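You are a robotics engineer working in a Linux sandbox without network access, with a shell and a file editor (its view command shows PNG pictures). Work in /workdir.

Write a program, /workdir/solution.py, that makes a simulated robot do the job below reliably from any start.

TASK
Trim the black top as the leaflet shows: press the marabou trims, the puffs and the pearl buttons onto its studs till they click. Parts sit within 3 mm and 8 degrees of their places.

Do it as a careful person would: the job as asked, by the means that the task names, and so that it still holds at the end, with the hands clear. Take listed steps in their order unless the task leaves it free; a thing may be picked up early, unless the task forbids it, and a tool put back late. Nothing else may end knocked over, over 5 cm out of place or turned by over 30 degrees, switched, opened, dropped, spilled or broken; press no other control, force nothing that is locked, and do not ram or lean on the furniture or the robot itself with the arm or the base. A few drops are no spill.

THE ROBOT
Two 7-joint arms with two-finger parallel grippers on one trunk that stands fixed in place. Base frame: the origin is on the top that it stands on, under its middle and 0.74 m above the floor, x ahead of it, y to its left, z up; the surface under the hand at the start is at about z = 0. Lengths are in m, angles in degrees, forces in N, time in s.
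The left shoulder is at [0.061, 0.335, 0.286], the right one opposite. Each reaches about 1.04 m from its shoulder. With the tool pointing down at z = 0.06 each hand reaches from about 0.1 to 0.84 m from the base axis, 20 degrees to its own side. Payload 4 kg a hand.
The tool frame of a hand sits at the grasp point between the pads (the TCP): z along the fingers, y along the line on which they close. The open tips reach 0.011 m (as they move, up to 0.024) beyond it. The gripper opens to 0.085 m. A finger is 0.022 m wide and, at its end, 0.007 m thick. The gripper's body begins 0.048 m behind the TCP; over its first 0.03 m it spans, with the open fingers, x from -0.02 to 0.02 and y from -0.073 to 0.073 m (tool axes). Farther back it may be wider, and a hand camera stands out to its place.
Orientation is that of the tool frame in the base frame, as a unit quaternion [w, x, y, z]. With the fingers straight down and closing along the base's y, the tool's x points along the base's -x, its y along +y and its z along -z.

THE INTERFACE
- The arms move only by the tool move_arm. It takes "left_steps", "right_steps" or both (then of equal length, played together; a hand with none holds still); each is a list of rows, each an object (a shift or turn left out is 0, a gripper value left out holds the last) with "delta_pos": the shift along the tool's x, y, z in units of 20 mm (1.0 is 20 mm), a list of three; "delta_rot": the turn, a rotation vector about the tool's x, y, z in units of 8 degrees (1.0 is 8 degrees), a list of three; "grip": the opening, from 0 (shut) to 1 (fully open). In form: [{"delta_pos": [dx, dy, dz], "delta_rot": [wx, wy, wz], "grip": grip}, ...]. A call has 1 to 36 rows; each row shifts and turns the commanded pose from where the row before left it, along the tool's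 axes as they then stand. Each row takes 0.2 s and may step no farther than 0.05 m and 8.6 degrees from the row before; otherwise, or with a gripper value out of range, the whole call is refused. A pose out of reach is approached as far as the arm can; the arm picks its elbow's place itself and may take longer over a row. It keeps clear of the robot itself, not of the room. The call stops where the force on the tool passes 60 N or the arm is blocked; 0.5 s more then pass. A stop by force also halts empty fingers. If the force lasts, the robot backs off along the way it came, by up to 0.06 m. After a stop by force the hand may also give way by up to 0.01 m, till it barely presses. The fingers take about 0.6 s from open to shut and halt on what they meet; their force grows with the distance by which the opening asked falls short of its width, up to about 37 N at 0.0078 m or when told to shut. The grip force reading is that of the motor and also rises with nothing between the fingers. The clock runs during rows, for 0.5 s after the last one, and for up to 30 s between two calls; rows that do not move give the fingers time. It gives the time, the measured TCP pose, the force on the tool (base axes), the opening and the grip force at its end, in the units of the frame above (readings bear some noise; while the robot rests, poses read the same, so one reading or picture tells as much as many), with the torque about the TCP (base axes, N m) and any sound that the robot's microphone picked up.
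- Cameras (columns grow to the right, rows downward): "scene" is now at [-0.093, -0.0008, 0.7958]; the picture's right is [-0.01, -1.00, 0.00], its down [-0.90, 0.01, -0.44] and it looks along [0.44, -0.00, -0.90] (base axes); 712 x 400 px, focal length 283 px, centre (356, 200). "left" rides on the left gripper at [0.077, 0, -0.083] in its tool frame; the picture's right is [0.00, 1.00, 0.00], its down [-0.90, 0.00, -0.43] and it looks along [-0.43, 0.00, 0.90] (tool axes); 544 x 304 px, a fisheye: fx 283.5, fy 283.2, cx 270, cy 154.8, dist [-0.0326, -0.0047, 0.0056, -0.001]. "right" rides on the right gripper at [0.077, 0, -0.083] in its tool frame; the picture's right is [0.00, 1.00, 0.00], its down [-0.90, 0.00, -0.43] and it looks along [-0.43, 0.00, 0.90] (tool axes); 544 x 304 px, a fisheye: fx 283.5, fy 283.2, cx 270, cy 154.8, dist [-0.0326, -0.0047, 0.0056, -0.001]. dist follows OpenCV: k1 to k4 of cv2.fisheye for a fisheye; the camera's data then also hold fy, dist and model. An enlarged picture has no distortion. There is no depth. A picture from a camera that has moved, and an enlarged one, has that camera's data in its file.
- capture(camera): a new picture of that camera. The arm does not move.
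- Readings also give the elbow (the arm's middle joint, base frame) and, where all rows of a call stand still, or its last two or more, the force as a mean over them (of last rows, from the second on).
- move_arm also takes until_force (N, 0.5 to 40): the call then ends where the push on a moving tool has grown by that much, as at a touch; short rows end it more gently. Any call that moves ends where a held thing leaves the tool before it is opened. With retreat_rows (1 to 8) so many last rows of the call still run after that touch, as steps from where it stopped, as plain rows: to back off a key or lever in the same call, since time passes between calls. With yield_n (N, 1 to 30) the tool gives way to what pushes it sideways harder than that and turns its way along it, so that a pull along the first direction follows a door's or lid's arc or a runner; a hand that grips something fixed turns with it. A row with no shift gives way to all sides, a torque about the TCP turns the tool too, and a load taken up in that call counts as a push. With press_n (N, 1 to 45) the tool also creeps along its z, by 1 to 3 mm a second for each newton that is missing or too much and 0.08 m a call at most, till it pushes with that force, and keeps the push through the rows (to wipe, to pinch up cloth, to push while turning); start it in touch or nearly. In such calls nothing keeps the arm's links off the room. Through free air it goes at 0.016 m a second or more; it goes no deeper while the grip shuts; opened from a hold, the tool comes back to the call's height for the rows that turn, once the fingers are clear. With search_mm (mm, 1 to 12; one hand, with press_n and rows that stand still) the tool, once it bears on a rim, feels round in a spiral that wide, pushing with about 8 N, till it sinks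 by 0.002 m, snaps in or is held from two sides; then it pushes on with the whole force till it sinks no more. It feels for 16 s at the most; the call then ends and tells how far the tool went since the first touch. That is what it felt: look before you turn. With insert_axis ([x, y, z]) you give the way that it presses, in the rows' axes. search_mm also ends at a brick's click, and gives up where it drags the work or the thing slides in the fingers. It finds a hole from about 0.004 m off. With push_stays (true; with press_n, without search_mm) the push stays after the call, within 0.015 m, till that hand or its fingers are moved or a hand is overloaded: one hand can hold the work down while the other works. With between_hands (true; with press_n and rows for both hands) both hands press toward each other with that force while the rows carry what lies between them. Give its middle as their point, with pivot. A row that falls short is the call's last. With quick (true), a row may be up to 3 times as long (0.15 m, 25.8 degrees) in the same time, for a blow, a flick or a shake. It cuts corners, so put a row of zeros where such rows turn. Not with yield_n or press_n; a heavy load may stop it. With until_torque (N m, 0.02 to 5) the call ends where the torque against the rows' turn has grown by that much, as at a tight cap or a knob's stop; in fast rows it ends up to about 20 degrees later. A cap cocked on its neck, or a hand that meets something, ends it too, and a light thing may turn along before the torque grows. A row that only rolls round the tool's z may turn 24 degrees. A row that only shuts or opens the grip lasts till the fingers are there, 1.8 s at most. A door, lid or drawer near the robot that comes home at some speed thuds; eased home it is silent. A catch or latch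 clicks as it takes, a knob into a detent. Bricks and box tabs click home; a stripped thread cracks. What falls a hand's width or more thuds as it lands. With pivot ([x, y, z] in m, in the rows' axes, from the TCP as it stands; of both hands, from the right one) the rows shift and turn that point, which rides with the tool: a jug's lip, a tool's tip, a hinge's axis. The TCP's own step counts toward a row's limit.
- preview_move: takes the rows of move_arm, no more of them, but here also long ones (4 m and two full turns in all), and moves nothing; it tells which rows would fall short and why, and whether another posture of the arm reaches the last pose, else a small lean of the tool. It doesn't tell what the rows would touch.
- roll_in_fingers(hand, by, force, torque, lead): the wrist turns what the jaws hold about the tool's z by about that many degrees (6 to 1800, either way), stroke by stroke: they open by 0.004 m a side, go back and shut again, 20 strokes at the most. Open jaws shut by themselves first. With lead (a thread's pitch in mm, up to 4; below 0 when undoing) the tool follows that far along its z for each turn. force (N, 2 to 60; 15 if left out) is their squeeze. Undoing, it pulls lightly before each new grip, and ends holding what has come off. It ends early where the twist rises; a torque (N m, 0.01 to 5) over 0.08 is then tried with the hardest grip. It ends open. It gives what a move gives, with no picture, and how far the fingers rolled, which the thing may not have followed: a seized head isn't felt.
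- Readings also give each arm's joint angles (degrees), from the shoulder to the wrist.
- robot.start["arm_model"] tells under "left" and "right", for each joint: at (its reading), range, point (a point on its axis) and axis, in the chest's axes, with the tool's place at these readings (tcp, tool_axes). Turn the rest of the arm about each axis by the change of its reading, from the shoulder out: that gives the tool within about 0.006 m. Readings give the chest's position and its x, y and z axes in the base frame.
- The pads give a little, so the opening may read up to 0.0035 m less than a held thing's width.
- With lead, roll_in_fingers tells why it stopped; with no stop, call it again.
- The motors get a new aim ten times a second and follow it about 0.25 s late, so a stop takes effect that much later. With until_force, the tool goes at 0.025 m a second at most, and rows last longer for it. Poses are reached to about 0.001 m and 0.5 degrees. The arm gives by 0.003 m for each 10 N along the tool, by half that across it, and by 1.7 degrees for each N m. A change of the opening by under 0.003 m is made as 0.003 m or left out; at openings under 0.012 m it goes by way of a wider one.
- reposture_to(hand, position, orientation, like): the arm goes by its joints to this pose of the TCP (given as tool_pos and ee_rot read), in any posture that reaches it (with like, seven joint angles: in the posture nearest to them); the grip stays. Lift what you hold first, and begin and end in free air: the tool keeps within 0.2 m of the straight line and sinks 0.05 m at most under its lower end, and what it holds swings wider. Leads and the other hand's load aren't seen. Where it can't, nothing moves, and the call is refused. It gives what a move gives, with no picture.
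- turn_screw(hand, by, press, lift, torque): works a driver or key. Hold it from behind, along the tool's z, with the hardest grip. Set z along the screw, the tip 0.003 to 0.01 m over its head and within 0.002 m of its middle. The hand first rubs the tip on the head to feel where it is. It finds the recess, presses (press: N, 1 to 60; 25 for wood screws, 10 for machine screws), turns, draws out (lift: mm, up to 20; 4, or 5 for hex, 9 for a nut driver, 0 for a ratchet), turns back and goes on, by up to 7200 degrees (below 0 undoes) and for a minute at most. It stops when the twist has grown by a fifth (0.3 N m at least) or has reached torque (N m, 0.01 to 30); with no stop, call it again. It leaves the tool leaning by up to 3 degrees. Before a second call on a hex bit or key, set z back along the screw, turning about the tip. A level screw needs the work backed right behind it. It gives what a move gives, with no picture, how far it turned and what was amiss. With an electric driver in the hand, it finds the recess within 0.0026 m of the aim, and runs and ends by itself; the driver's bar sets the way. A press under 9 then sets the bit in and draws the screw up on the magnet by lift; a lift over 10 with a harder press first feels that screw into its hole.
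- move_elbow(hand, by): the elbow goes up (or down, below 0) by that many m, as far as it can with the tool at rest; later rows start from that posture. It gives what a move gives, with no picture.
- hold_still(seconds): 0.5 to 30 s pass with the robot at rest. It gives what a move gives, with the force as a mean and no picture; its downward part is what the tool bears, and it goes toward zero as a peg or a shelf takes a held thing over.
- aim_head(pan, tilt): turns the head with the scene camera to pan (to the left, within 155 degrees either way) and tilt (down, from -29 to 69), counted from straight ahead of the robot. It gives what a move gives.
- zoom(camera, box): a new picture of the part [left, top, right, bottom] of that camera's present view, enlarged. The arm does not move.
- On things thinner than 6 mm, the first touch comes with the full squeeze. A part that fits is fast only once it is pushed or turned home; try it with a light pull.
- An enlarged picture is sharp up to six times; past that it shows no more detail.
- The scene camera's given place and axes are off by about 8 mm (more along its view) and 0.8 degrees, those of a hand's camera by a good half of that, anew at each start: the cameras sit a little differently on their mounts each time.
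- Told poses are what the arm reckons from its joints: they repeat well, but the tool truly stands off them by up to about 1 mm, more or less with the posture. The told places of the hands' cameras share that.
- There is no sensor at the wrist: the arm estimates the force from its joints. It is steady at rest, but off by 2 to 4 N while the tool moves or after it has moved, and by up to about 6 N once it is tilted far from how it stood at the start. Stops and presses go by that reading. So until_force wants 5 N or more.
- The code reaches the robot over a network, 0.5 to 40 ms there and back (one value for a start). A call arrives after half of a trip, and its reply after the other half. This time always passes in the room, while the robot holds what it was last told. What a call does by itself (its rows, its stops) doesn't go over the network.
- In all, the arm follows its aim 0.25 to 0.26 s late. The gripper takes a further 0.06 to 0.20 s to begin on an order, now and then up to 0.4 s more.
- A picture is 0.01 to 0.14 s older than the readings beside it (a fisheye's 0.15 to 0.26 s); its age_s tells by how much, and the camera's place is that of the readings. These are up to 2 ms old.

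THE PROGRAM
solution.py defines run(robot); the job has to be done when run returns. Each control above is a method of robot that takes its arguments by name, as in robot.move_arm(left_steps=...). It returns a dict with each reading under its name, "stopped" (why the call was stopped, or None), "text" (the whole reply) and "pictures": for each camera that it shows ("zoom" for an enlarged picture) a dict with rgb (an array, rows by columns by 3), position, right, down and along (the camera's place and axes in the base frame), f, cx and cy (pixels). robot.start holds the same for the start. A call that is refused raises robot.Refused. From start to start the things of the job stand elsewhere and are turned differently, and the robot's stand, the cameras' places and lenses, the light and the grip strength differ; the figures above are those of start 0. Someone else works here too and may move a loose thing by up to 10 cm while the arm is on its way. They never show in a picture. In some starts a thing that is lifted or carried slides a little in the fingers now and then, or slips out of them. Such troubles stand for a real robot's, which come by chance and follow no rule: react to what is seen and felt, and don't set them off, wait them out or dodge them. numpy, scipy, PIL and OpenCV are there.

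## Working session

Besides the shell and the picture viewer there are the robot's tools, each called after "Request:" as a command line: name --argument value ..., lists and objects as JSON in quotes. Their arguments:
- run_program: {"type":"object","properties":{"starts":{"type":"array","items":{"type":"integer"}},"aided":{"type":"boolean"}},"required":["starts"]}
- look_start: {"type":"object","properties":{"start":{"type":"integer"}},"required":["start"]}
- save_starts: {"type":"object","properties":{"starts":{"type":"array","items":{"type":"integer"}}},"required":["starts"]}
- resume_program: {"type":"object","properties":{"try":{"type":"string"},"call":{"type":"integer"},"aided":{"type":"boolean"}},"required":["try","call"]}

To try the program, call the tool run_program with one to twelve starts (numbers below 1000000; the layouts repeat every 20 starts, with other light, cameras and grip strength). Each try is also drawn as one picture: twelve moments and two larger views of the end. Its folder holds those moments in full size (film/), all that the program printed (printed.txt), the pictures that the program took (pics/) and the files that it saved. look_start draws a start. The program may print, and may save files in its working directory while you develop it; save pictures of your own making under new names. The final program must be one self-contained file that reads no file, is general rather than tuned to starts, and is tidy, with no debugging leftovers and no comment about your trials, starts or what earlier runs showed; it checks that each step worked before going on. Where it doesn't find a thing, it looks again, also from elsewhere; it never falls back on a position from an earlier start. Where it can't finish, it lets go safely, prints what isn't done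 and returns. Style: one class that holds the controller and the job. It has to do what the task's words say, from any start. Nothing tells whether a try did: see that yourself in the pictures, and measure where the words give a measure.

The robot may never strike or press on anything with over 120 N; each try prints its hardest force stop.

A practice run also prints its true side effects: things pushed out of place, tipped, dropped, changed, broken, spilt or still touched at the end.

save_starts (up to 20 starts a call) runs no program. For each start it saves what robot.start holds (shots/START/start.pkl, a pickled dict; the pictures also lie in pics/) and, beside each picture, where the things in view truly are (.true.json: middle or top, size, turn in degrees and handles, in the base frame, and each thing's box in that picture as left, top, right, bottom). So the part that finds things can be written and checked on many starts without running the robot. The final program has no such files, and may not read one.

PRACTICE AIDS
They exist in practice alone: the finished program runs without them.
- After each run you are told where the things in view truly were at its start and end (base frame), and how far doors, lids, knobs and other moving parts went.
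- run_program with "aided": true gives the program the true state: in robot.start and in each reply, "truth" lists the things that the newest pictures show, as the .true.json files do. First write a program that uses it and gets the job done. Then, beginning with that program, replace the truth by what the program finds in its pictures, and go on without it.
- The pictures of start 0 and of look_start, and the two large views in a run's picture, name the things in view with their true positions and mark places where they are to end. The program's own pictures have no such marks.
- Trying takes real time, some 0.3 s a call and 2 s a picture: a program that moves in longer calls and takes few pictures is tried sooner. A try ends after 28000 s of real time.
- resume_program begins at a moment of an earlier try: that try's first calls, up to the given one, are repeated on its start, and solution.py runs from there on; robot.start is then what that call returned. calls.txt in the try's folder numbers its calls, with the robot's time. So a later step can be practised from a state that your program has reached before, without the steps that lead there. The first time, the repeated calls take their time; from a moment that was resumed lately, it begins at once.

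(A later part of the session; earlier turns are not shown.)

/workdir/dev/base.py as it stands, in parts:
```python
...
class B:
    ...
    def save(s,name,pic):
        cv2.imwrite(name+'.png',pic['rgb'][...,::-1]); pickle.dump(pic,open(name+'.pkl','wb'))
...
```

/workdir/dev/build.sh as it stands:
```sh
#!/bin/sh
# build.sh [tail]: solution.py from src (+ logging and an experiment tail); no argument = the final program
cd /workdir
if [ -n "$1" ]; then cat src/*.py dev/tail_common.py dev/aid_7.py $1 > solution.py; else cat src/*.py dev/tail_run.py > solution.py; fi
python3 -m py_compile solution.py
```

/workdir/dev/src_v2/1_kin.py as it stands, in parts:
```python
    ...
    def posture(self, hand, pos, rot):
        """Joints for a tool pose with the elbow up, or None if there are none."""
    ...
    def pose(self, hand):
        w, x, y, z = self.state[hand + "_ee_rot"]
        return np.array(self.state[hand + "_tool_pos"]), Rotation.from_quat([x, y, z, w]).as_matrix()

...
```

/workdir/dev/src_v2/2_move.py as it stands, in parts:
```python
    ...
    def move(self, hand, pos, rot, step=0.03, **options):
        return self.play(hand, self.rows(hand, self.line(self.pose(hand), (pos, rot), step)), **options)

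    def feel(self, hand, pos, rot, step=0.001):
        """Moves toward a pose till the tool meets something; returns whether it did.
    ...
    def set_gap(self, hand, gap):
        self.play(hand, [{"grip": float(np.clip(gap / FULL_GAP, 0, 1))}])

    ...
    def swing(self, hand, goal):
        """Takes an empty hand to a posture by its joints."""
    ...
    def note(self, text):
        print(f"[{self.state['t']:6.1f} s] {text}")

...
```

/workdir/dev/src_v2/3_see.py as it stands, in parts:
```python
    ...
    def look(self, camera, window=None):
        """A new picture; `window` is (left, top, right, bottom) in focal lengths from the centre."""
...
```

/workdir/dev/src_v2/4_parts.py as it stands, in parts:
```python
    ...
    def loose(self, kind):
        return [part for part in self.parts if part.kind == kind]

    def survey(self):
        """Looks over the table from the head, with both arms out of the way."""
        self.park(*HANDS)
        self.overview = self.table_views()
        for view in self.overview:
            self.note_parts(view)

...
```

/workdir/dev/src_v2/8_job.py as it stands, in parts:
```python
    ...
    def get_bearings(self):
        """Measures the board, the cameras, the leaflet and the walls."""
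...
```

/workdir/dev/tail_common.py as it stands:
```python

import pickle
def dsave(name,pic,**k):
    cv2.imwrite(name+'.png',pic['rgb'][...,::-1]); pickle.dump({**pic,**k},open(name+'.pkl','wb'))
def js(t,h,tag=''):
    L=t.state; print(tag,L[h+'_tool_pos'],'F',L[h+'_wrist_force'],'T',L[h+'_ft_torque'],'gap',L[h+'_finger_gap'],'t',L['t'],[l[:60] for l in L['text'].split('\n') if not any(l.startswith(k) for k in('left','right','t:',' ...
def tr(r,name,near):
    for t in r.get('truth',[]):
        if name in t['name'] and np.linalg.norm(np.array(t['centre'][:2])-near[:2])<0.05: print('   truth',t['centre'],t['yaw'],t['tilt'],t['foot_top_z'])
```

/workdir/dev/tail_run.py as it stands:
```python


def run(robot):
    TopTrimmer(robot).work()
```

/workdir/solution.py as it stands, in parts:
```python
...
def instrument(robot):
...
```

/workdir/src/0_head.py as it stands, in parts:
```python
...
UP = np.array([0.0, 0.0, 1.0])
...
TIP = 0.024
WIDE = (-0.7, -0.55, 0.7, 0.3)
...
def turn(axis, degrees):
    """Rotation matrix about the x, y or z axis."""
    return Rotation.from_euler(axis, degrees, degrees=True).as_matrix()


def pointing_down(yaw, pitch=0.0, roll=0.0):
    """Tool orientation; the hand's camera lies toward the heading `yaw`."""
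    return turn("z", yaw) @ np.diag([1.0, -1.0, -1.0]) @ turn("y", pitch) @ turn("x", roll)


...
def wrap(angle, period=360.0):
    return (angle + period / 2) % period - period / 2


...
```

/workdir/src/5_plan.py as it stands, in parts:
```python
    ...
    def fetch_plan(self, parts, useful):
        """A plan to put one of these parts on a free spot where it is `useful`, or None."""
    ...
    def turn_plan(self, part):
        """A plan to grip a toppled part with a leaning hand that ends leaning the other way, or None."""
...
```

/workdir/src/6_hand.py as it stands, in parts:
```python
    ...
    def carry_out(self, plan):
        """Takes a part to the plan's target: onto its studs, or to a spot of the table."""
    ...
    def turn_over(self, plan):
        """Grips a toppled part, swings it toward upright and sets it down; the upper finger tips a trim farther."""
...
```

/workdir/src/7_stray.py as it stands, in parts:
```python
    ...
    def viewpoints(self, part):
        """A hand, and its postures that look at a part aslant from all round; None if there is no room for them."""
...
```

Request:
run_program --starts '[0,5,7,11]' --aided true

```text
start 0: the program ran to its end; ended at 993 s after 476 calls; force stops 0; side effects: none; picture: runs/022_start0/film.png
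truly, at the start (base frame, m): marabou trim middle [0.488, 0.183, 0.01], turned -113.0 degrees; marabou trim middle [0.209, 0.356, 0.01], turned -85.0 degrees; marabou trim middle [0.073, 0.143, 0.01], turned -21.0 degrees; marabou trim middle [0.253, -0.394, 0.01], turned -121.0 degrees; marabou trim middle [0.404, -0.474, 0.01], turned -160.0 degrees; marabou trim middle [0.422, -0.353, 0.01], turned 3.0 degrees; marabou puff middle [0.574, 0.28, 0.014], turned 133.0 degrees; marabou puff middle [0.57, 0.178, 0.014], turned -155.0 degrees; pearl button middle [0.354, -0.411, 0.007], turned 139.0 degrees; pearl button middle [0.492, -0.41, 0.007], turned 142.0 degrees; pearl button middle [0.638, -0.393, 0.007], turned -49.0 degrees; trimming leaflet middle [0.594, -0.1, 0.133], turned -90.0 degrees
truly, at the end (base frame, m): marabou trim middle [0.374, 0.21, 0.011], turned -66.0 degrees; marabou trim middle [0.209, 0.356, 0.01], turned -85.0 degrees; marabou trim middle [0.073, 0.143, 0.01], turned -21.0 degrees; marabou trim middle [0.253, -0.394, 0.01], turned -121.0 degrees; marabou trim middle [0.408, -0.484, 0.011], turned -159.0 degrees; marabou trim middle [0.422, -0.353, 0.01], turned 3.0 degrees; marabou puff middle [0.574, 0.28, 0.014], turned 133.0 degrees; marabou puff middle [0.57, 0.178, 0.014], turned -155.0 degrees; pearl button middle [0.354, -0.411, 0.007], turned 139.0 degrees; pearl button middle [0.492, -0.41, 0.007], turned 142.0 degrees; pearl button middle [0.638, -0.393, 0.007], turned -49.0 degrees; trimming leaflet middle [0.594, -0.1, 0.133], turned -90.0 degrees
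.float32(0.038584847), np.float32(0.0005647284)]
===============================================================================================================================================================================================================================================================================================================================================================================================================================================================================================================================================================================================================================================================================================================================================================================================================================================================================================================================================================================================================================================================================================================================================================================================================================================================================================================================================================================================================================================================================================================================================================================================================================================================================================================================================================================================================================================================================================================================================================================================================================================================================================================================================================================================================================================================================================================================================================================================================================================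===================================================================================================

start 5: the program ran to its end; ended at 1042 s after 545 calls; force stops 0; side effects: none; picture: runs/022_start5/film.png
truly, at the start (base frame, m): marabou trim middle [0.427, 0.262, 0.01], turned -153.0 degrees; marabou trim middle [0.405, 0.33, 0.01], turned -2.0 degrees; marabou trim middle [0.359, 0.152, 0.01], turned -167.0 degrees; marabou trim middle [0.173, -0.405, 0.01], turned 117.0 degrees; marabou trim middle [0.536, -0.532, 0.01], turned 148.0 degrees; marabou trim middle [0.366, -0.405, 0.01], turned 157.0 degrees; marabou puff middle [0.575, 0.227, 0.014], turned -117.0 degrees; marabou puff middle [0.133, 0.138, 0.014], turned 167.0 degrees; pearl button middle [0.479, -0.358, 0.007], turned -105.0 degrees; pearl button middle [0.534, -0.444, 0.007], turned -26.0 degrees; pearl button middle [0.244, -0.502, 0.007], turned 168.0 degrees; trimming leaflet middle [0.598, -0.102, 0.133], turned -91.0 degrees
truly, at the end (base frame, m): marabou trim middle [0.427, 0.262, 0.01], turned -153.0 degrees; marabou trim middle [0.405, 0.33, 0.01], turned -2.0 degrees; marabou trim middle [0.36, 0.148, 0.011], turned -169.0 degrees; marabou trim middle [0.173, -0.405, 0.01], turned 117.0 degrees; marabou trim middle [0.536, -0.532, 0.01], turned 148.0 degrees; marabou trim middle [0.349, -0.444, 0.01], turned 161.0 degrees; marabou puff middle [0.575, 0.227, 0.014], turned -117.0 degrees; marabou puff middle [0.133, 0.138, 0.014], turned 167.0 degrees; pearl button middle [0.479, -0.358, 0.007], turned -105.0 degrees; pearl button middle [0.534, -0.444, 0.007], turned -26.0 degrees; pearl button middle [0.244, -0.502, 0.007], turned 168.0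 degrees; trimming leaflet middle [0.598, -0.102, 0.133], turned -91.0 degrees
np.float32(0.016254043), np.float32(0.05159559)]
================================================================================================================================================================================================================================================================================================================================================================================================================================================================================================================================================================================================================================================================================================================================================================================================================================================================================================================================================================================================================================================================================================================================================================================================================================================================================================================================================================================================================================================================================================================================================================================================================================================================================================================================================================================================================================================================================================================================================================================================================================================================================================================================================================================================================================================================================================================================================================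==================================================================================================================================================================================

start 7: the program ran to its end; ended at 262 s after 128 calls; force stops 0; side effects: none; picture: runs/022_start7/film.png
truly, at the start (base frame, m): marabou trim middle [0.237, 0.399, 0.01], turned -175.0 degrees; marabou trim middle [0.539, 0.43, 0.01], turned 62.0 degrees; marabou trim middle [0.51, 0.303, 0.01], turned -76.0 degrees; marabou trim middle [0.19, -0.423, 0.01], turned 125.0 degrees; marabou trim middle [0.546, -0.342, 0.01], turned 96.0 degrees; marabou trim middle [0.194, -0.306, 0.01], turned -143.0 degrees; marabou puff middle [0.349, 0.347, 0.014], turned 47.0 degrees; marabou puff middle [0.331, 0.273, 0.014], turned -75.0 degrees; pearl button middle [0.303, -0.308, 0.007], turned 137.0 degrees; pearl button middle [0.409, -0.356, 0.007], turned -45.0 degrees; pearl button middle [0.346, -0.304, 0.007], turned -97.0 degrees; trimming leaflet middle [0.541, -0.007, 0.133], turned -91.0 degrees
truly, at the end (base frame, m): 
))
ValueError: min() iterable argument is empty

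================================================================================================================================================================================================================================================================================================================================================================================================================================================================================================================================================================================================================================================================================================================================================================================================================================================================================================================================================================================================================================================================================================================================================================================================================================================================================================================================================================================================================================================================================================================================================================================================================================================================================================================================================================================================================================================================================================================================================================================================================================================================================================================================================================================================================================================================================================================================================================================================================================================================================================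==================================================

start 11: the program ran to its end; ended at 225 s after 122 calls; force stops 0; side effects: none; picture: runs/022_start11/film.png
truly, at the start (base frame, m): marabou trim middle [0.202, 0.428, 0.01], turned 2.0 degrees; marabou trim middle [0.405, 0.44, 0.01], turned 45.0 degrees; marabou trim middle [0.41, 0.301, 0.01], turned -157.0 degrees; marabou trim middle [0.416, -0.403, 0.01], turned 66.0 degrees; marabou trim middle [0.291, -0.337, 0.01], turned -88.0 degrees; marabou trim middle [0.627, -0.249, 0.01], turned 169.0 degrees; marabou puff middle [0.292, 0.247, 0.014], turned -57.0 degrees; marabou puff middle [0.155, 0.266, 0.014], turned 31.0 degrees; pearl button middle [0.572, -0.355, 0.007], turned 118.0 degrees; pearl button middle [0.511, -0.279, 0.007], turned 101.0 degrees; pearl button middle [0.595, -0.298, 0.007], turned -117.0 degrees; trimming leaflet middle [0.639, 0.0, 0.133], turned -91.0 degrees
truly, at the end (base frame, m): 
))
ValueError: min() iterable argument is empty

==============================================================================================================================================================================================================================================================================================================================================================================================================================================================================================================================================================================================================================================================================================================================================================================================================================================================================================================================================================================================================================================================================================================================================================================================================================================================================================================================================================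====================================================================================================================================================================================================================================================================================================================================================================================================================================================================================================================================================================================================================================================================================================================================================================================================================================================================================================================================================================================================================================================================================================================================================================================
```

```bash
cd /workdir; for s in 0 5 7 11; do echo "== $s"; grep -E "PICS|STOP|back|no turn|no fetch|turn:|!" runs/022_start$s/printed.txt | sed 's/np.float32//g' | cut -c1-260; done
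```

```text
== 0
[ 133.9 s] PICS white trim #17-18 est [0.436  0.2598 0.    ] yaw 113 true [0.436, 0.26, 0.01] yaw -67.0 tilt 0 z [0.0, 0.019] judged 0 yaw 114 pos [0.4348 0.2597 0.    ] marks [(0.00023993877), (0.0009441338)]
[ 133.9 s] turn: #19 white trim [0.4348 0.2597 0.    ] yaw 114 tilt 120 swing 44 left [ 0. 22.]
[ 199.5 s] PICS white trim #20-21 est [0.435  0.2593 0.    ] yaw 114 true [0.426, 0.256, 0.011] yaw -66.0 tilt 90 z [0.0, 0.022] judged 90 yaw 294 pos [0.4241 0.2555 0.    ] marks [(0.014645274), (-1.2379228e-05)]
[ 199.5 s] turn: #22 white trim [0.4241 0.2555 0.    ] yaw 114 tilt 120 swing 44 left [ 0. 22.]
[ 265.5 s] PICS white trim #23-24 est [0.425  0.2554 0.    ] yaw 114 true [0.425, 0.257, 0.01] yaw -65.0 tilt 135 z [-0.004, 0.025] judged 180 yaw 295 pos [0.4236 0.2564 0.    ] marks [(0.0110281445), (0.009741743)]
[ 265.5 s] turn: #25 white trim [0.4236 0.2564 0.    ] yaw 115 tilt 120 swing 44 left [ 0. 22.]
[ 331.9 s] PICS white trim #26-27 est [0.4248 0.2567 0.    ] yaw 115 true [0.423, 0.256, 0.01] yaw -65.0 tilt 180 z [0.0, 0.019] judged 180 yaw 115 pos [0.4219 0.256  0.    ] marks [(0.011388589), (0.012637158)]
--- back
[ 331.9 s] turn: #28 white trim [0.4219 0.256  0.    ] yaw 295 tilt 120 swing 44 left [ 0. 22.]
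[ 379.5 s] PICS white trim #29-30 est [0.423  0.2554 0.    ] yaw 296 true [0.423, 0.257, 0.01] yaw -64.0 tilt 135 z [-0.004, 0.025] judged 180 yaw 296 pos [0.422  0.2562 0.    ] marks [(0.010779616), (0.010121929)]
[ 379.5 s] turn: #31 white trim [0.422  0.2562 0.    ] yaw 296 tilt 120 swing 44 left [ 0. 22.]
[ 425.4 s] PICS white trim #32-33 est [0.4231 0.2561 0.    ] yaw 296 true [0.423, 0.256, 0.011] yaw -64.0 tilt 90 z [0.0, 0.022] judged 90 yaw 296 pos [0.4221 0.2559 0.    ] marks [(0.014096132), (6.365979e-05)]
[ 425.4 s] turn: #34 white trim [0.4221 0.2559 0.    ] yaw 296 tilt 120 swing 44 left [ 0. 22.]
STOP the fingers didn't get the white trim
[ 469.3 s] PICS black trim #39-40 est [ 0.4029 -0.4744  0.    ] yaw 20 true [0.404, -0.474, 0.01] yaw -160.0 tilt 0 z [0.0, 0.019] judged 0 yaw 21 pos [ 0.4032 -0.4742  0.    ] marks [(0.00046760333), (0.0027603856)]
[ 469.3 s] turn: #41 black trim [ 0.4032 -0.4742  0.    ] yaw 21 tilt 120 swing 44 right [ 0. 22.]
[ 519.0 s] PICS black trim #42-43 est [ 0.4036 -0.4747  0.    ] yaw 20 true [0.401, -0.466, 0.011] yaw -160.0 tilt 90 z [0.0, 0.022] judged 90 yaw 202 pos [ 0.4001 -0.4664  0.    ] marks [(0.038208093), (0.00063003297)]
[ 519.0 s] turn: #44 black trim [ 0.4001 -0.4664  0.    ] yaw 22 tilt 120 swing 44 right [ 0. 22.]
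[ 568.7 s] PICS black trim #45-46 est [ 0.4    -0.4672  0.    ] yaw 19 true [0.4, -0.464, 0.01] yaw -161.0 tilt 135 z [-0.004, 0.025] judged 90 yaw 200 pos [ 0.3998 -0.4637  0.    ] marks [(0.052041404), (0.0077813994)]
[ 568.7 s] turn: #47 black trim [ 0.3998 -0.4637  0.    ] yaw 20 tilt 120 swing 44 right [ 0. 22.]
[ 618.1 s] PICS black trim #48-49 est [ 0.4001 -0.4646  0.    ] yaw 19 true [0.399, -0.461, 0.01] yaw -161.0 tilt 180 z [0.0, 0.019] judged 180 yaw 20 pos [ 0.3985 -0.4604  0.    ] marks [(0.03591389), (0.04209809)]
--- back
[ 618.1 s] turn: #50 black trim [ 0.3985 -0.4604  0.    ] yaw 200 tilt 120 swing 44 right [ 0. 22.]
[ 675.8 s] PICS black trim #51-52 est [ 0.399  -0.4603  0.    ] yaw 200 true [0.4, -0.465, 0.01] yaw -160.0 tilt 135 z [-0.004, 0.025] judged 90 yaw 200 pos [ 0.3995 -0.4647  0.    ] marks [(0.05096287), (0.008367209)]
[ 675.8 s] turn: #53 black trim [ 0.3995 -0.4647  0.    ] yaw 200 tilt 120 swing 44 right [ 0. 22.]
[ 728.3 s] PICS black trim #54-55 est [ 0.3996 -0.465   0.    ] yaw 200 true [0.402, -0.467, 0.011] yaw -160.0 tilt 90 z [0.0, 0.022] judged 90 yaw 202 pos [ 0.4014 -0.467   0.    ] marks [(0.039908126), (0.00022599778)]
[ 728.3 s] turn: #56 black trim [ 0.4014 -0.467   0.    ] yaw 202 tilt 120 swing 44 right [ 0. 22.]
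[ 780.5 s] PICS black trim #57-58 est [ 0.4014 -0.4676  0.    ] yaw 200 true [0.402, -0.47, 0.011] yaw -160.0 tilt 90 z [0.0, 0.022] judged 90 yaw 202 pos [ 0.4021 -0.4702  0.    ] marks [(0.039502397), (0.0003461584)]
[ 780.5 s] turn: #59 black trim [ 0.4021 -0.4702  0.    ] yaw 202 tilt 120 swing 44 right [ 0. 22.]
[ 834.6 s] PICS black trim #60-61 est [ 0.4026 -0.4702  0.    ] yaw 200 true [0.404, -0.474, 0.011] yaw -159.0 tilt 90 z [0.0, 0.022] judged 90 yaw 202 pos [ 0.4034 -0.4748  0.    ] marks [(0.03870072), (0.001306548)]
[ 834.6 s] turn: #62 black trim [ 0.4034 -0.4748  0.    ] yaw 202 tilt 120 swing 44 right [ 0. 22.]
[ 887.2 s] PICS black trim #63-64 est [ 0.4038 -0.4743  0.    ] yaw 200 true [0.405, -0.477, 0.011] yaw -160.0 tilt 90 z [0.0, 0.022] judged 90 yaw 202 pos [ 0.4043 -0.4771  0.    ] marks [(0.037505563), (0.000315769)]
[ 887.2 s] turn: #65 black trim [ 0.4043 -0.4771  0.    ] yaw 202 tilt 120 swing 44 right [ 0. 22.]
[ 940.5 s] PICS black trim #66-67 est [ 0.4042 -0.4766  0.    ] yaw 200 true [0.406, -0.479, 0.011] yaw -159.0 tilt 90 z [0.0, 0.022] judged 90 yaw 202 pos [ 0.4052 -0.4794  0.    ] marks [(0.03911425), (0.00036569475)]
[ 940.5 s] turn: #68 black trim [ 0.4052 -0.4794  0.    ] yaw 202 tilt 120 swing 44 right [ 0. 22.]
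[ 993.2 s] PICS black trim #69-70 est [ 0.4053 -0.4792  0.    ] yaw 200 true [0.408, -0.484, 0.011] yaw -159.0 tilt 90 z [0.0, 0.022] judged 90 yaw 202 pos [ 0.4073 -0.4848  0.    ] marks [(0.038584847), (0.0005647284)]
== 5
[  98.4 s] PICS white trim #15-16 est [0.3611 0.152  0.    ] yaw 13 true [0.359, 0.152, 0.01] yaw -167.0 tilt 0 z [0.0, 0.019] the white trim isn't seen where it lay
[  98.4 s] turn: #17 white trim [0.359 0.152 0.   ] yaw 13 tilt 120 swing 44 left [ 0. 22.]
[ 142.7 s] PICS white trim #18-19 est [0.3587 0.1517 0.    ] yaw 12 true [0.357, 0.162, 0.011] yaw -168.0 tilt 90 z [0.0, 0.022] judged 90 yaw 193 pos [0.3585 0.1597 0.    ] marks [(6.235848e-05), (0.012599614)]
[ 142.7 s] turn: #20 white trim [0.3585 0.1597 0.    ] yaw 13 tilt 120 swing 44 left [ 0. 22.]
[ 188.3 s] PICS white trim #21-22 est [0.3587 0.1592 0.    ] yaw 12 true [0.356, 0.16, 0.01] yaw -168.0 tilt 135 z [-0.004, 0.025] judged 180 yaw 193 pos [0.3585 0.1574 0.    ] marks [(0.015473113), (0.01659646)]
[ 188.3 s] turn: #23 white trim [0.3585 0.1574 0.    ] yaw 13 tilt 120 swing 44 left [ 0. 22.]
[ 234.3 s] PICS white trim #24-25 est [0.3586 0.1585 0.    ] yaw 12 true [0.356, 0.158, 0.01] yaw -168.0 tilt 180 z [0.0, 0.019] the white trim isn't seen where it lay
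--- back
[ 234.3 s] turn: #26 white trim [0.356 0.158 0.   ] yaw 192 tilt 120 swing 44 left [ 0. 22.]
[ 301.0 s] PICS white trim #27-28 est [0.3562 0.1582 0.    ] yaw 191 true [0.357, 0.156, 0.01] yaw -168.0 tilt 135 z [-0.004, 0.025] the white trim isn't seen where it lay
[ 301.0 s] turn: #29 white trim [0.357 0.156 0.   ] yaw 191 tilt 120 swing 44 left [ 0. 22.]
[ 367.1 s] PICS white trim #30-31 est [0.3574 0.1564 0.    ] yaw 192 true [0.358, 0.154, 0.011] yaw -168.0 tilt 90 z [0.0, 0.022] the white trim isn't seen where it lay
[ 367.1 s] turn: #32 white trim [0.358 0.154 0.   ] yaw 192 tilt 120 swing 44 left [ 0. 22.]
[ 433.8 s] PICS white trim #33-34 est [0.358 0.154 0.   ] yaw 192 true [0.358, 0.152, 0.011] yaw -168.0 tilt 90 z [0.0, 0.022] the white trim isn't seen where it lay
[ 433.8 s] turn: #35 white trim [0.358 0.152 0.   ] yaw 192 tilt 120 swing 44 left [ 0. 22.]
[ 499.4 s] PICS white trim #36-37 est [0.3577 0.1525 0.    ] yaw 192 true [0.359, 0.151, 0.011] yaw -167.0 tilt 90 z [0.0, 0.022] the white trim isn't seen where it lay
[ 499.4 s] turn: #38 white trim [0.359 0.151 0.   ] yaw 192 tilt 120 swing 44 left [ 0. 22.]
[ 566.6 s] PICS white trim #39-40 est [0.359  0.1506 0.    ] yaw 192 true [0.36, 0.149, 0.011] yaw -168.0 tilt 90 z [0.0, 0.022] the white trim isn't seen where it lay
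[ 566.6 s] turn: #41 white trim [0.36  0.149 0.   ] yaw 192 tilt 120 swing 44 left [ 0. 22.]
[ 631.0 s] PICS white trim #42-43 est [0.3608 0.1493 0.    ] yaw 192 true [0.36, 0.148, 0.011] yaw -169.0 tilt 90 z [0.0, 0.022] the white trim isn't seen where it lay
[ 631.0 s] turn: #44 white trim [0.36  0.148 0.   ] yaw 192 tilt 120 swing 44 left [ 0. 22.]
STOP the white trim isn't seen where it lay
[ 670.2 s] PICS black trim #48-49 est [ 0.3676 -0.4054  0.    ] yaw 157 true [0.366, -0.405, 0.01] yaw 157.0 tilt 0 z [0.0, 0.019] judged 0 yaw 338 pos [ 0.3663 -0.4039  0.    ] marks [(0.00042345916), (0.0008166963)]
[ 670.2 s] turn: #50 black trim [ 0.3663 -0.4039  0.    ] yaw 158 tilt 120 swing 44 right [  0. -22.]
[ 708.5 s] PICS black trim #51-52 est [ 0.3661 -0.4049  0.    ] yaw 157 true [0.362, -0.414, 0.011] yaw 157.0 tilt 90 z [0.0, 0.022] judged 90 yaw 337 pos [ 0.3627 -0.4126  0.    ] marks [(0.0006367377), (0.046455793)]
[ 708.5 s] turn: #53 black trim [ 0.3627 -0.4126  0.    ] yaw 157 tilt 120 swing 44 right [  0. -22.]
[ 745.5 s] PICS black trim #54-55 est [ 0.3629 -0.4123  0.    ] yaw 158 true [0.359, -0.422, 0.01] yaw 158.0 tilt 180 z [0.0, 0.019] judged 180 yaw 339 pos [ 0.3597 -0.4206  0.    ] marks [(0.039583504), (0.04268236)]
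--- back
[ 745.5 s] turn: #56 black trim [ 0.3597 -0.4206  0.    ] yaw 339 tilt 120 swing 44 right [ 0. 22.]
[ 786.7 s] PICS black trim #57-58 est [ 0.3601 -0.4214  0.    ] yaw 339 true [0.36, -0.418, 0.01] yaw 158.0 tilt 135 z [-0.004, 0.025] judged 90 yaw 340 pos [ 0.3605 -0.4166  0.    ] marks [(0.016255356), (0.051708482)]
[ 786.7 s] turn: #59 black trim [ 0.3605 -0.4166  0.    ] yaw 340 tilt 120 swing 44 right [ 0. 22.]
[ 832.7 s] PICS black trim #60-61 est [ 0.3606 -0.4162  0.    ] yaw 339 true [0.361, -0.414, 0.011] yaw 159.0 tilt 90 z [0.0, 0.022] judged 90 yaw 340 pos [ 0.3611 -0.4125  0.    ] marks [(0.0006778589), (0.04475981)]
[ 832.7 s] turn: #62 black trim [ 0.3611 -0.4125  0.    ] yaw 340 tilt 120 swing 44 right [ 0. 22.]
[ 875.1 s] PICS black trim #63-64 est [ 0.3613 -0.4133  0.    ] yaw 339 true [0.352, -0.436, 0.01] yaw 159.0 tilt 180 z [0.0, 0.019] judged 180 yaw 340 pos [ 0.353  -0.4344  0.    ] marks [(0.040766314), (0.041786678)]
[ 875.1 s] turn: #65 black trim [ 0.353  -0.4344  0.    ] yaw 340 tilt 120 swing 44 right [ 0. 22.]
[ 917.1 s] PICS black trim #66-67 est [ 0.3527 -0.435   0.    ] yaw 340 true [0.354, -0.43, 0.01] yaw 160.0 tilt 135 z [-0.004, 0.025] judged 90 yaw 341 pos [ 0.3545 -0.4291  0.    ] marks [(0.016460076), (0.054016594)]
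[ 917.1 s] turn: #68 black trim [ 0.3545 -0.4291  0.    ] yaw 341 tilt 120 swing 44 right [ 0. 22.]
[ 958.2 s] PICS black trim #69-70 est [ 0.3537 -0.4292  0.    ] yaw 341 true [0.356, -0.427, 0.011] yaw 161.0 tilt 90 z [0.0, 0.022] judged 90 yaw 341 pos [ 0.3562 -0.425   0.    ] marks [(0.0011083501), (0.0432776)]
[ 958.2 s] turn: #71 black trim [ 0.3562 -0.425   0.    ] yaw 341 tilt 120 swing 44 right [ 0. 22.]
[1000.8 s] PICS black trim #72-73 est [ 0.3555 -0.4253  0.    ] yaw 341 true [0.348, -0.448, 0.01] yaw 161.0 tilt 180 z [0.0, 0.019] judged 180 yaw 161 pos [ 0.3488 -0.4466  0.    ] marks [(0.041290943), (0.040293664)]
[1000.8 s] turn: #74 black trim [ 0.3488 -0.4466  0.    ] yaw 341 tilt 120 swing 44 right [ 0. 22.]
[1042.2 s] PICS black trim #75-76 est [ 0.3493 -0.4473  0.    ] yaw 341 true [0.349, -0.444, 0.01] yaw 161.0 tilt 135 z [-0.004, 0.025] judged 90 yaw 342 pos [ 0.3495 -0.4428  0.    ] marks [(0.016254043), (0.05159559)]
== 7
[ 147.9 s] PICS white trim #17-18 est [ 0.3474 -0.4395  0.    ] yaw 152 true [0.346, -0.439, 0.01] yaw -29.0 tilt 0 z [0.0, 0.019] judged 0 yaw 330 pos [ 0.3461 -0.44    0.    ] marks [(0.0002720971), (0.0005070337)]
[ 147.9 s] turn: #19 white trim [ 0.3461 -0.44    0.    ] yaw 150 tilt 120 swing 44 right [  0. -22.]
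[ 185.2 s] PICS white trim #20-21 est [ 0.3461 -0.4402  0.    ] yaw 149 true [0.34, -0.448, 0.011] yaw -30.0 tilt 90 z [0.0, 0.022] judged 90 yaw 328 pos [ 0.3395 -0.4492  0.    ] marks [(3.2272954e-05), (0.014325964)]
[ 185.2 s] turn: #22 white trim [ 0.3395 -0.4492  0.    ] yaw 148 tilt 120 swing 44 right [  0. -22.]
[ 220.6 s] PICS white trim #23-24 est [ 0.3408 -0.4488  0.    ] yaw 148 true [0.342, -0.446, 0.01] yaw -32.0 tilt 135 z [-0.004, 0.025] judged 180 yaw 147 pos [ 0.3413 -0.447   0.    ] marks [(0.017857146), (0.012212636)]
[ 220.6 s] turn: #25 white trim [ 0.3413 -0.447   0.    ] yaw 147 tilt 120 swing 44 right [  0. -22.]
Traceback (most recent call last):
== 11
[  91.9 s] PICS white trim #15-16 est [0.4117 0.3024 0.    ] yaw 23 true [0.41, 0.301, 0.01] yaw -157.0 tilt 0 z [0.0, 0.019] judged 0 yaw 204 pos [0.4115 0.3005 0.    ] marks [(0.00017222445), (0.0002303958)]
[  91.9 s] turn: #17 white trim [0.4115 0.3005 0.    ] yaw 24 tilt 120 swing 44 left [ 0. 22.]
[ 134.9 s] PICS white trim #18-19 est [0.4115 0.3017 0.    ] yaw 24 true [0.406, 0.308, 0.011] yaw -156.0 tilt 90 z [0.0, 0.022] judged 90 yaw 204 pos [0.4073 0.3081 0.    ] marks [(8.263346e-05), (0.014831312)]
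[ 134.9 s] turn: #20 white trim [0.4073 0.3081 0.    ] yaw 24 tilt 120 swing 44 left [ 0. 22.]
[ 177.5 s] PICS white trim #21-22 est [0.4068 0.3086 0.    ] yaw 24 true [0.406, 0.309, 0.01] yaw -156.0 tilt 135 z [-0.004, 0.025] judged 90 yaw 204 pos [0.4074 0.3084 0.    ] marks [(0.0046137874), (0.01136792)]
[ 177.5 s] turn: #23 white trim [0.4074 0.3084 0.    ] yaw 24 tilt 120 swing 44 left [ 0. 22.]
Traceback (most recent call last):
```

```bash
cd /workdir
cat > dev/aid_10.py <<'E'
# pencil roll experiment
def run(robot):
    t=instrument(robot)
    try:
        t.get_bearings(); t.survey(); t.before=t.overview
        for kind in ('white trim','black trim'):
            try: cycle(t,kind)
            except (RuntimeError,robot.Refused) as e:
                print('STOP',e)
                t.astray=False; t.survey()
    except Exception: print(traceback.format_exc())
    t.save()
def true(t,hand,part):
    t.look(hand,WIDE); T=[x for x in t.last['truth'] or [] if part.kind[-4:] in x['name']]
    if not T: t.note('TRUE empty (180?)'); return 180
    x=min(T,key=lambda x:np.linalg.norm(np.array(x['centre'])-part.pos))
    d=(np.array(x['centre'])-part.pos)@turn('z',part.yaw)
    t.note(f"TRUE #{len(t.log)-1} tilt {x['tilt']} yaw {x['yaw']} moved {(d*1000).round()} z {x['foot_top_z']}")
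    part.pos=np.r_[x['centre'][:2],0]; part.yaw+=wrap(x['yaw']-part.yaw,180)
    return x['tilt']
def stroke(t,hand,part,way,depth):
    rot=t.pose(hand)[1]; d=way*turn('z',part.yaw)[:,1]
    p=part.pos-0.006*d+UP*(TIP+0.03)
    t.move(hand,p,rot); t.feel(hand,p-UP*0.016,rot)
    h=t.pose(hand)[0]; F=t.state[hand+'_wrist_force']
    z=h[2]-depth
    out=[]
    for k in range(1,5):
        t.move(hand,np.r_[(p+d*0.01*k)[:2],z],rot,0.002); out.append((round((t.pose(hand)[0][2]-TIP)*1000,1),np.round(np.array(t.state[hand+'_wrist_force'])@np.column_stack([d,UP]),1).tolist()))
    t.note(f"STROKE way {way} depth {depth} touch {(h[2]-TIP)*1000:.1f} F {F} {out}")
    t.move(hand,t.pose(hand)[0]+UP*0.05,rot)
def cycle(t,kind):
    def dirs(p): return t.turn_plan(replace(p,tilt=120)) and t.turn_plan(replace(p,tilt=120,yaw=p.yaw+180))
    good=lambda p: t.viewpoints(p) and dirs(p)
    def ok(p):
        o=t.parts; t.parts=[x for x in o if x is not p]; r=good(p); t.parts=o; return r
    c=[p for p in t.loose(kind) if ok(p)]
    if not c:
        P=t.fetch_plan(t.loose(kind),good)
        if not P: print('no fetch',kind); return
        t.carry_out(P); c=[t.parts[-1]]
    part=c[0]; t.dropped.add(kind); part.tilt=120
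    P=t.turn_plan(part); t.turn_over(P); part=t.parts[-1]; hand=P.hand
    qs=[t.posture(hand,part.pos+UP*0.1,pointing_down(part.yaw+s)) for s in (90,270)]
    q=min([q for q in qs if q is not None],key=lambda q:abs(q[6]))
    t.swing(hand,q); t.set_gap(hand,0)
    tilt=true(t,hand,part)
    for depth in (0.0005,0.0015):
        # the turn rolled it toward +y of the part
        for k in range(3):
            stroke(t,hand,part,1,depth); tilt=true(t,hand,part)
            if tilt>170: break
        for k in range(4):
            stroke(t,hand,part,-1,depth); tilt=true(t,hand,part)
            if tilt<5: break
E
sh dev/build.sh dev/aid_10.py
```

```text
(no output)
```

Request:
run_program --starts '[0,5,7]' --aided true

```text
start 0: the program ran to its end; ended at 444 s after 269 calls; force stops 0; side effects: none; picture: runs/023_start0/film.png
truly, at the start (base frame, m): marabou trim middle [0.488, 0.183, 0.01], turned -113.0 degrees; marabou trim middle [0.209, 0.356, 0.01], turned -85.0 degrees; marabou trim middle [0.073, 0.143, 0.01], turned -21.0 degrees; marabou trim middle [0.253, -0.394, 0.01], turned -121.0 degrees; marabou trim middle [0.404, -0.474, 0.01], turned -160.0 degrees; marabou trim middle [0.422, -0.353, 0.01], turned 3.0 degrees; marabou puff middle [0.574, 0.28, 0.014], turned 133.0 degrees; marabou puff middle [0.57, 0.178, 0.014], turned -155.0 degrees; pearl button middle [0.354, -0.411, 0.007], turned 139.0 degrees; pearl button middle [0.492, -0.41, 0.007], turned 142.0 degrees; pearl button middle [0.638, -0.393, 0.007], turned -49.0 degrees; trimming leaflet middle [0.594, -0.1, 0.133], turned -90.0 degrees
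truly, at the end (base frame, m): 
.7), [-0.9, -1.8])]
[ 443.5 s] TRUE empty (180?)
===========================================================================================================================================================================================================================================================================================================================================================================================================================================================================================================================================================================================================================================================================================================================================================================================================================================================================================================================================================================================================================================================================================================================================================================================================================================================================================================================================================================================================================================================================================================================================================================================================================================================================================================================================================================================================================================================================================================================================================================================================================================================================================================================================================================================================================================================================================================================================================================================================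=======================================================================================================================================

start 5: the program ran to its end; ended at 393 s after 248 calls; force stops 0; side effects: none; picture: runs/023_start5/film.png
truly, at the start (base frame, m): marabou trim middle [0.427, 0.262, 0.01], turned -153.0 degrees; marabou trim middle [0.405, 0.33, 0.01], turned -2.0 degrees; marabou trim middle [0.359, 0.152, 0.01], turned -167.0 degrees; marabou trim middle [0.173, -0.405, 0.01], turned 117.0 degrees; marabou trim middle [0.536, -0.532, 0.01], turned 148.0 degrees; marabou trim middle [0.366, -0.405, 0.01], turned 157.0 degrees; marabou puff middle [0.575, 0.227, 0.014], turned -117.0 degrees; marabou puff middle [0.133, 0.138, 0.014], turned 167.0 degrees; pearl button middle [0.479, -0.358, 0.007], turned -105.0 degrees; pearl button middle [0.534, -0.444, 0.007], turned -26.0 degrees; pearl button middle [0.244, -0.502, 0.007], turned 168.0 degrees; trimming leaflet middle [0.598, -0.102, 0.133], turned -91.0 degrees
truly, at the end (base frame, m): 
12.8), [0.7, 0.9])]
[ 393.4 s] TRUE empty (180?)
=================================================================================================================================================================================================================================================================================================================================================================================================================================================================================================================================================================================================================================================================================================================================================================================================================================================================================================================================================================================================================================================================================================================================================================================================================================================================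=================================================================================================================================================================================================================================================================================================================================================================================================================================================================================================================================================================================================================================================================================================================================================================================================================================================================================================================================================================================================================================================================================================================================================================================================================================================================================

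start 7: the program ran to its end; ended at 499 s after 293 calls; force stops 0; side effects: none; picture: runs/023_start7/film.png
truly, at the start (base frame, m): marabou trim middle [0.237, 0.399, 0.01], turned -175.0 degrees; marabou trim middle [0.539, 0.43, 0.01], turned 62.0 degrees; marabou trim middle [0.51, 0.303, 0.01], turned -76.0 degrees; marabou trim middle [0.19, -0.423, 0.01], turned 125.0 degrees; marabou trim middle [0.546, -0.342, 0.01], turned 96.0 degrees; marabou trim middle [0.194, -0.306, 0.01], turned -143.0 degrees; marabou puff middle [0.349, 0.347, 0.014], turned 47.0 degrees; marabou puff middle [0.331, 0.273, 0.014], turned -75.0 degrees; pearl button middle [0.303, -0.308, 0.007], turned 137.0 degrees; pearl button middle [0.409, -0.356, 0.007], turned -45.0 degrees; pearl button middle [0.346, -0.304, 0.007], turned -97.0 degrees; trimming leaflet middle [0.541, -0.007, 0.133], turned -91.0 degrees
truly, at the end (base frame, m): 
11.4), [1.8, 0.3])]
[ 499.4 s] TRUE empty (180?)
================================================================================================================================================================================================================================================================================================================================================================================================================================================================================================================================================================================================================================================================================================================================================================================================================================================================================================================================================================================================================================================================================================================================================================================================================================================================================================================================================================================================================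==================================================================================================================================================================================================================================================================================================================================================================================================================================================================================================================================================================================================================================================================================================================================================================================================================================================================================================================================================================================================================================================================================================================================
```

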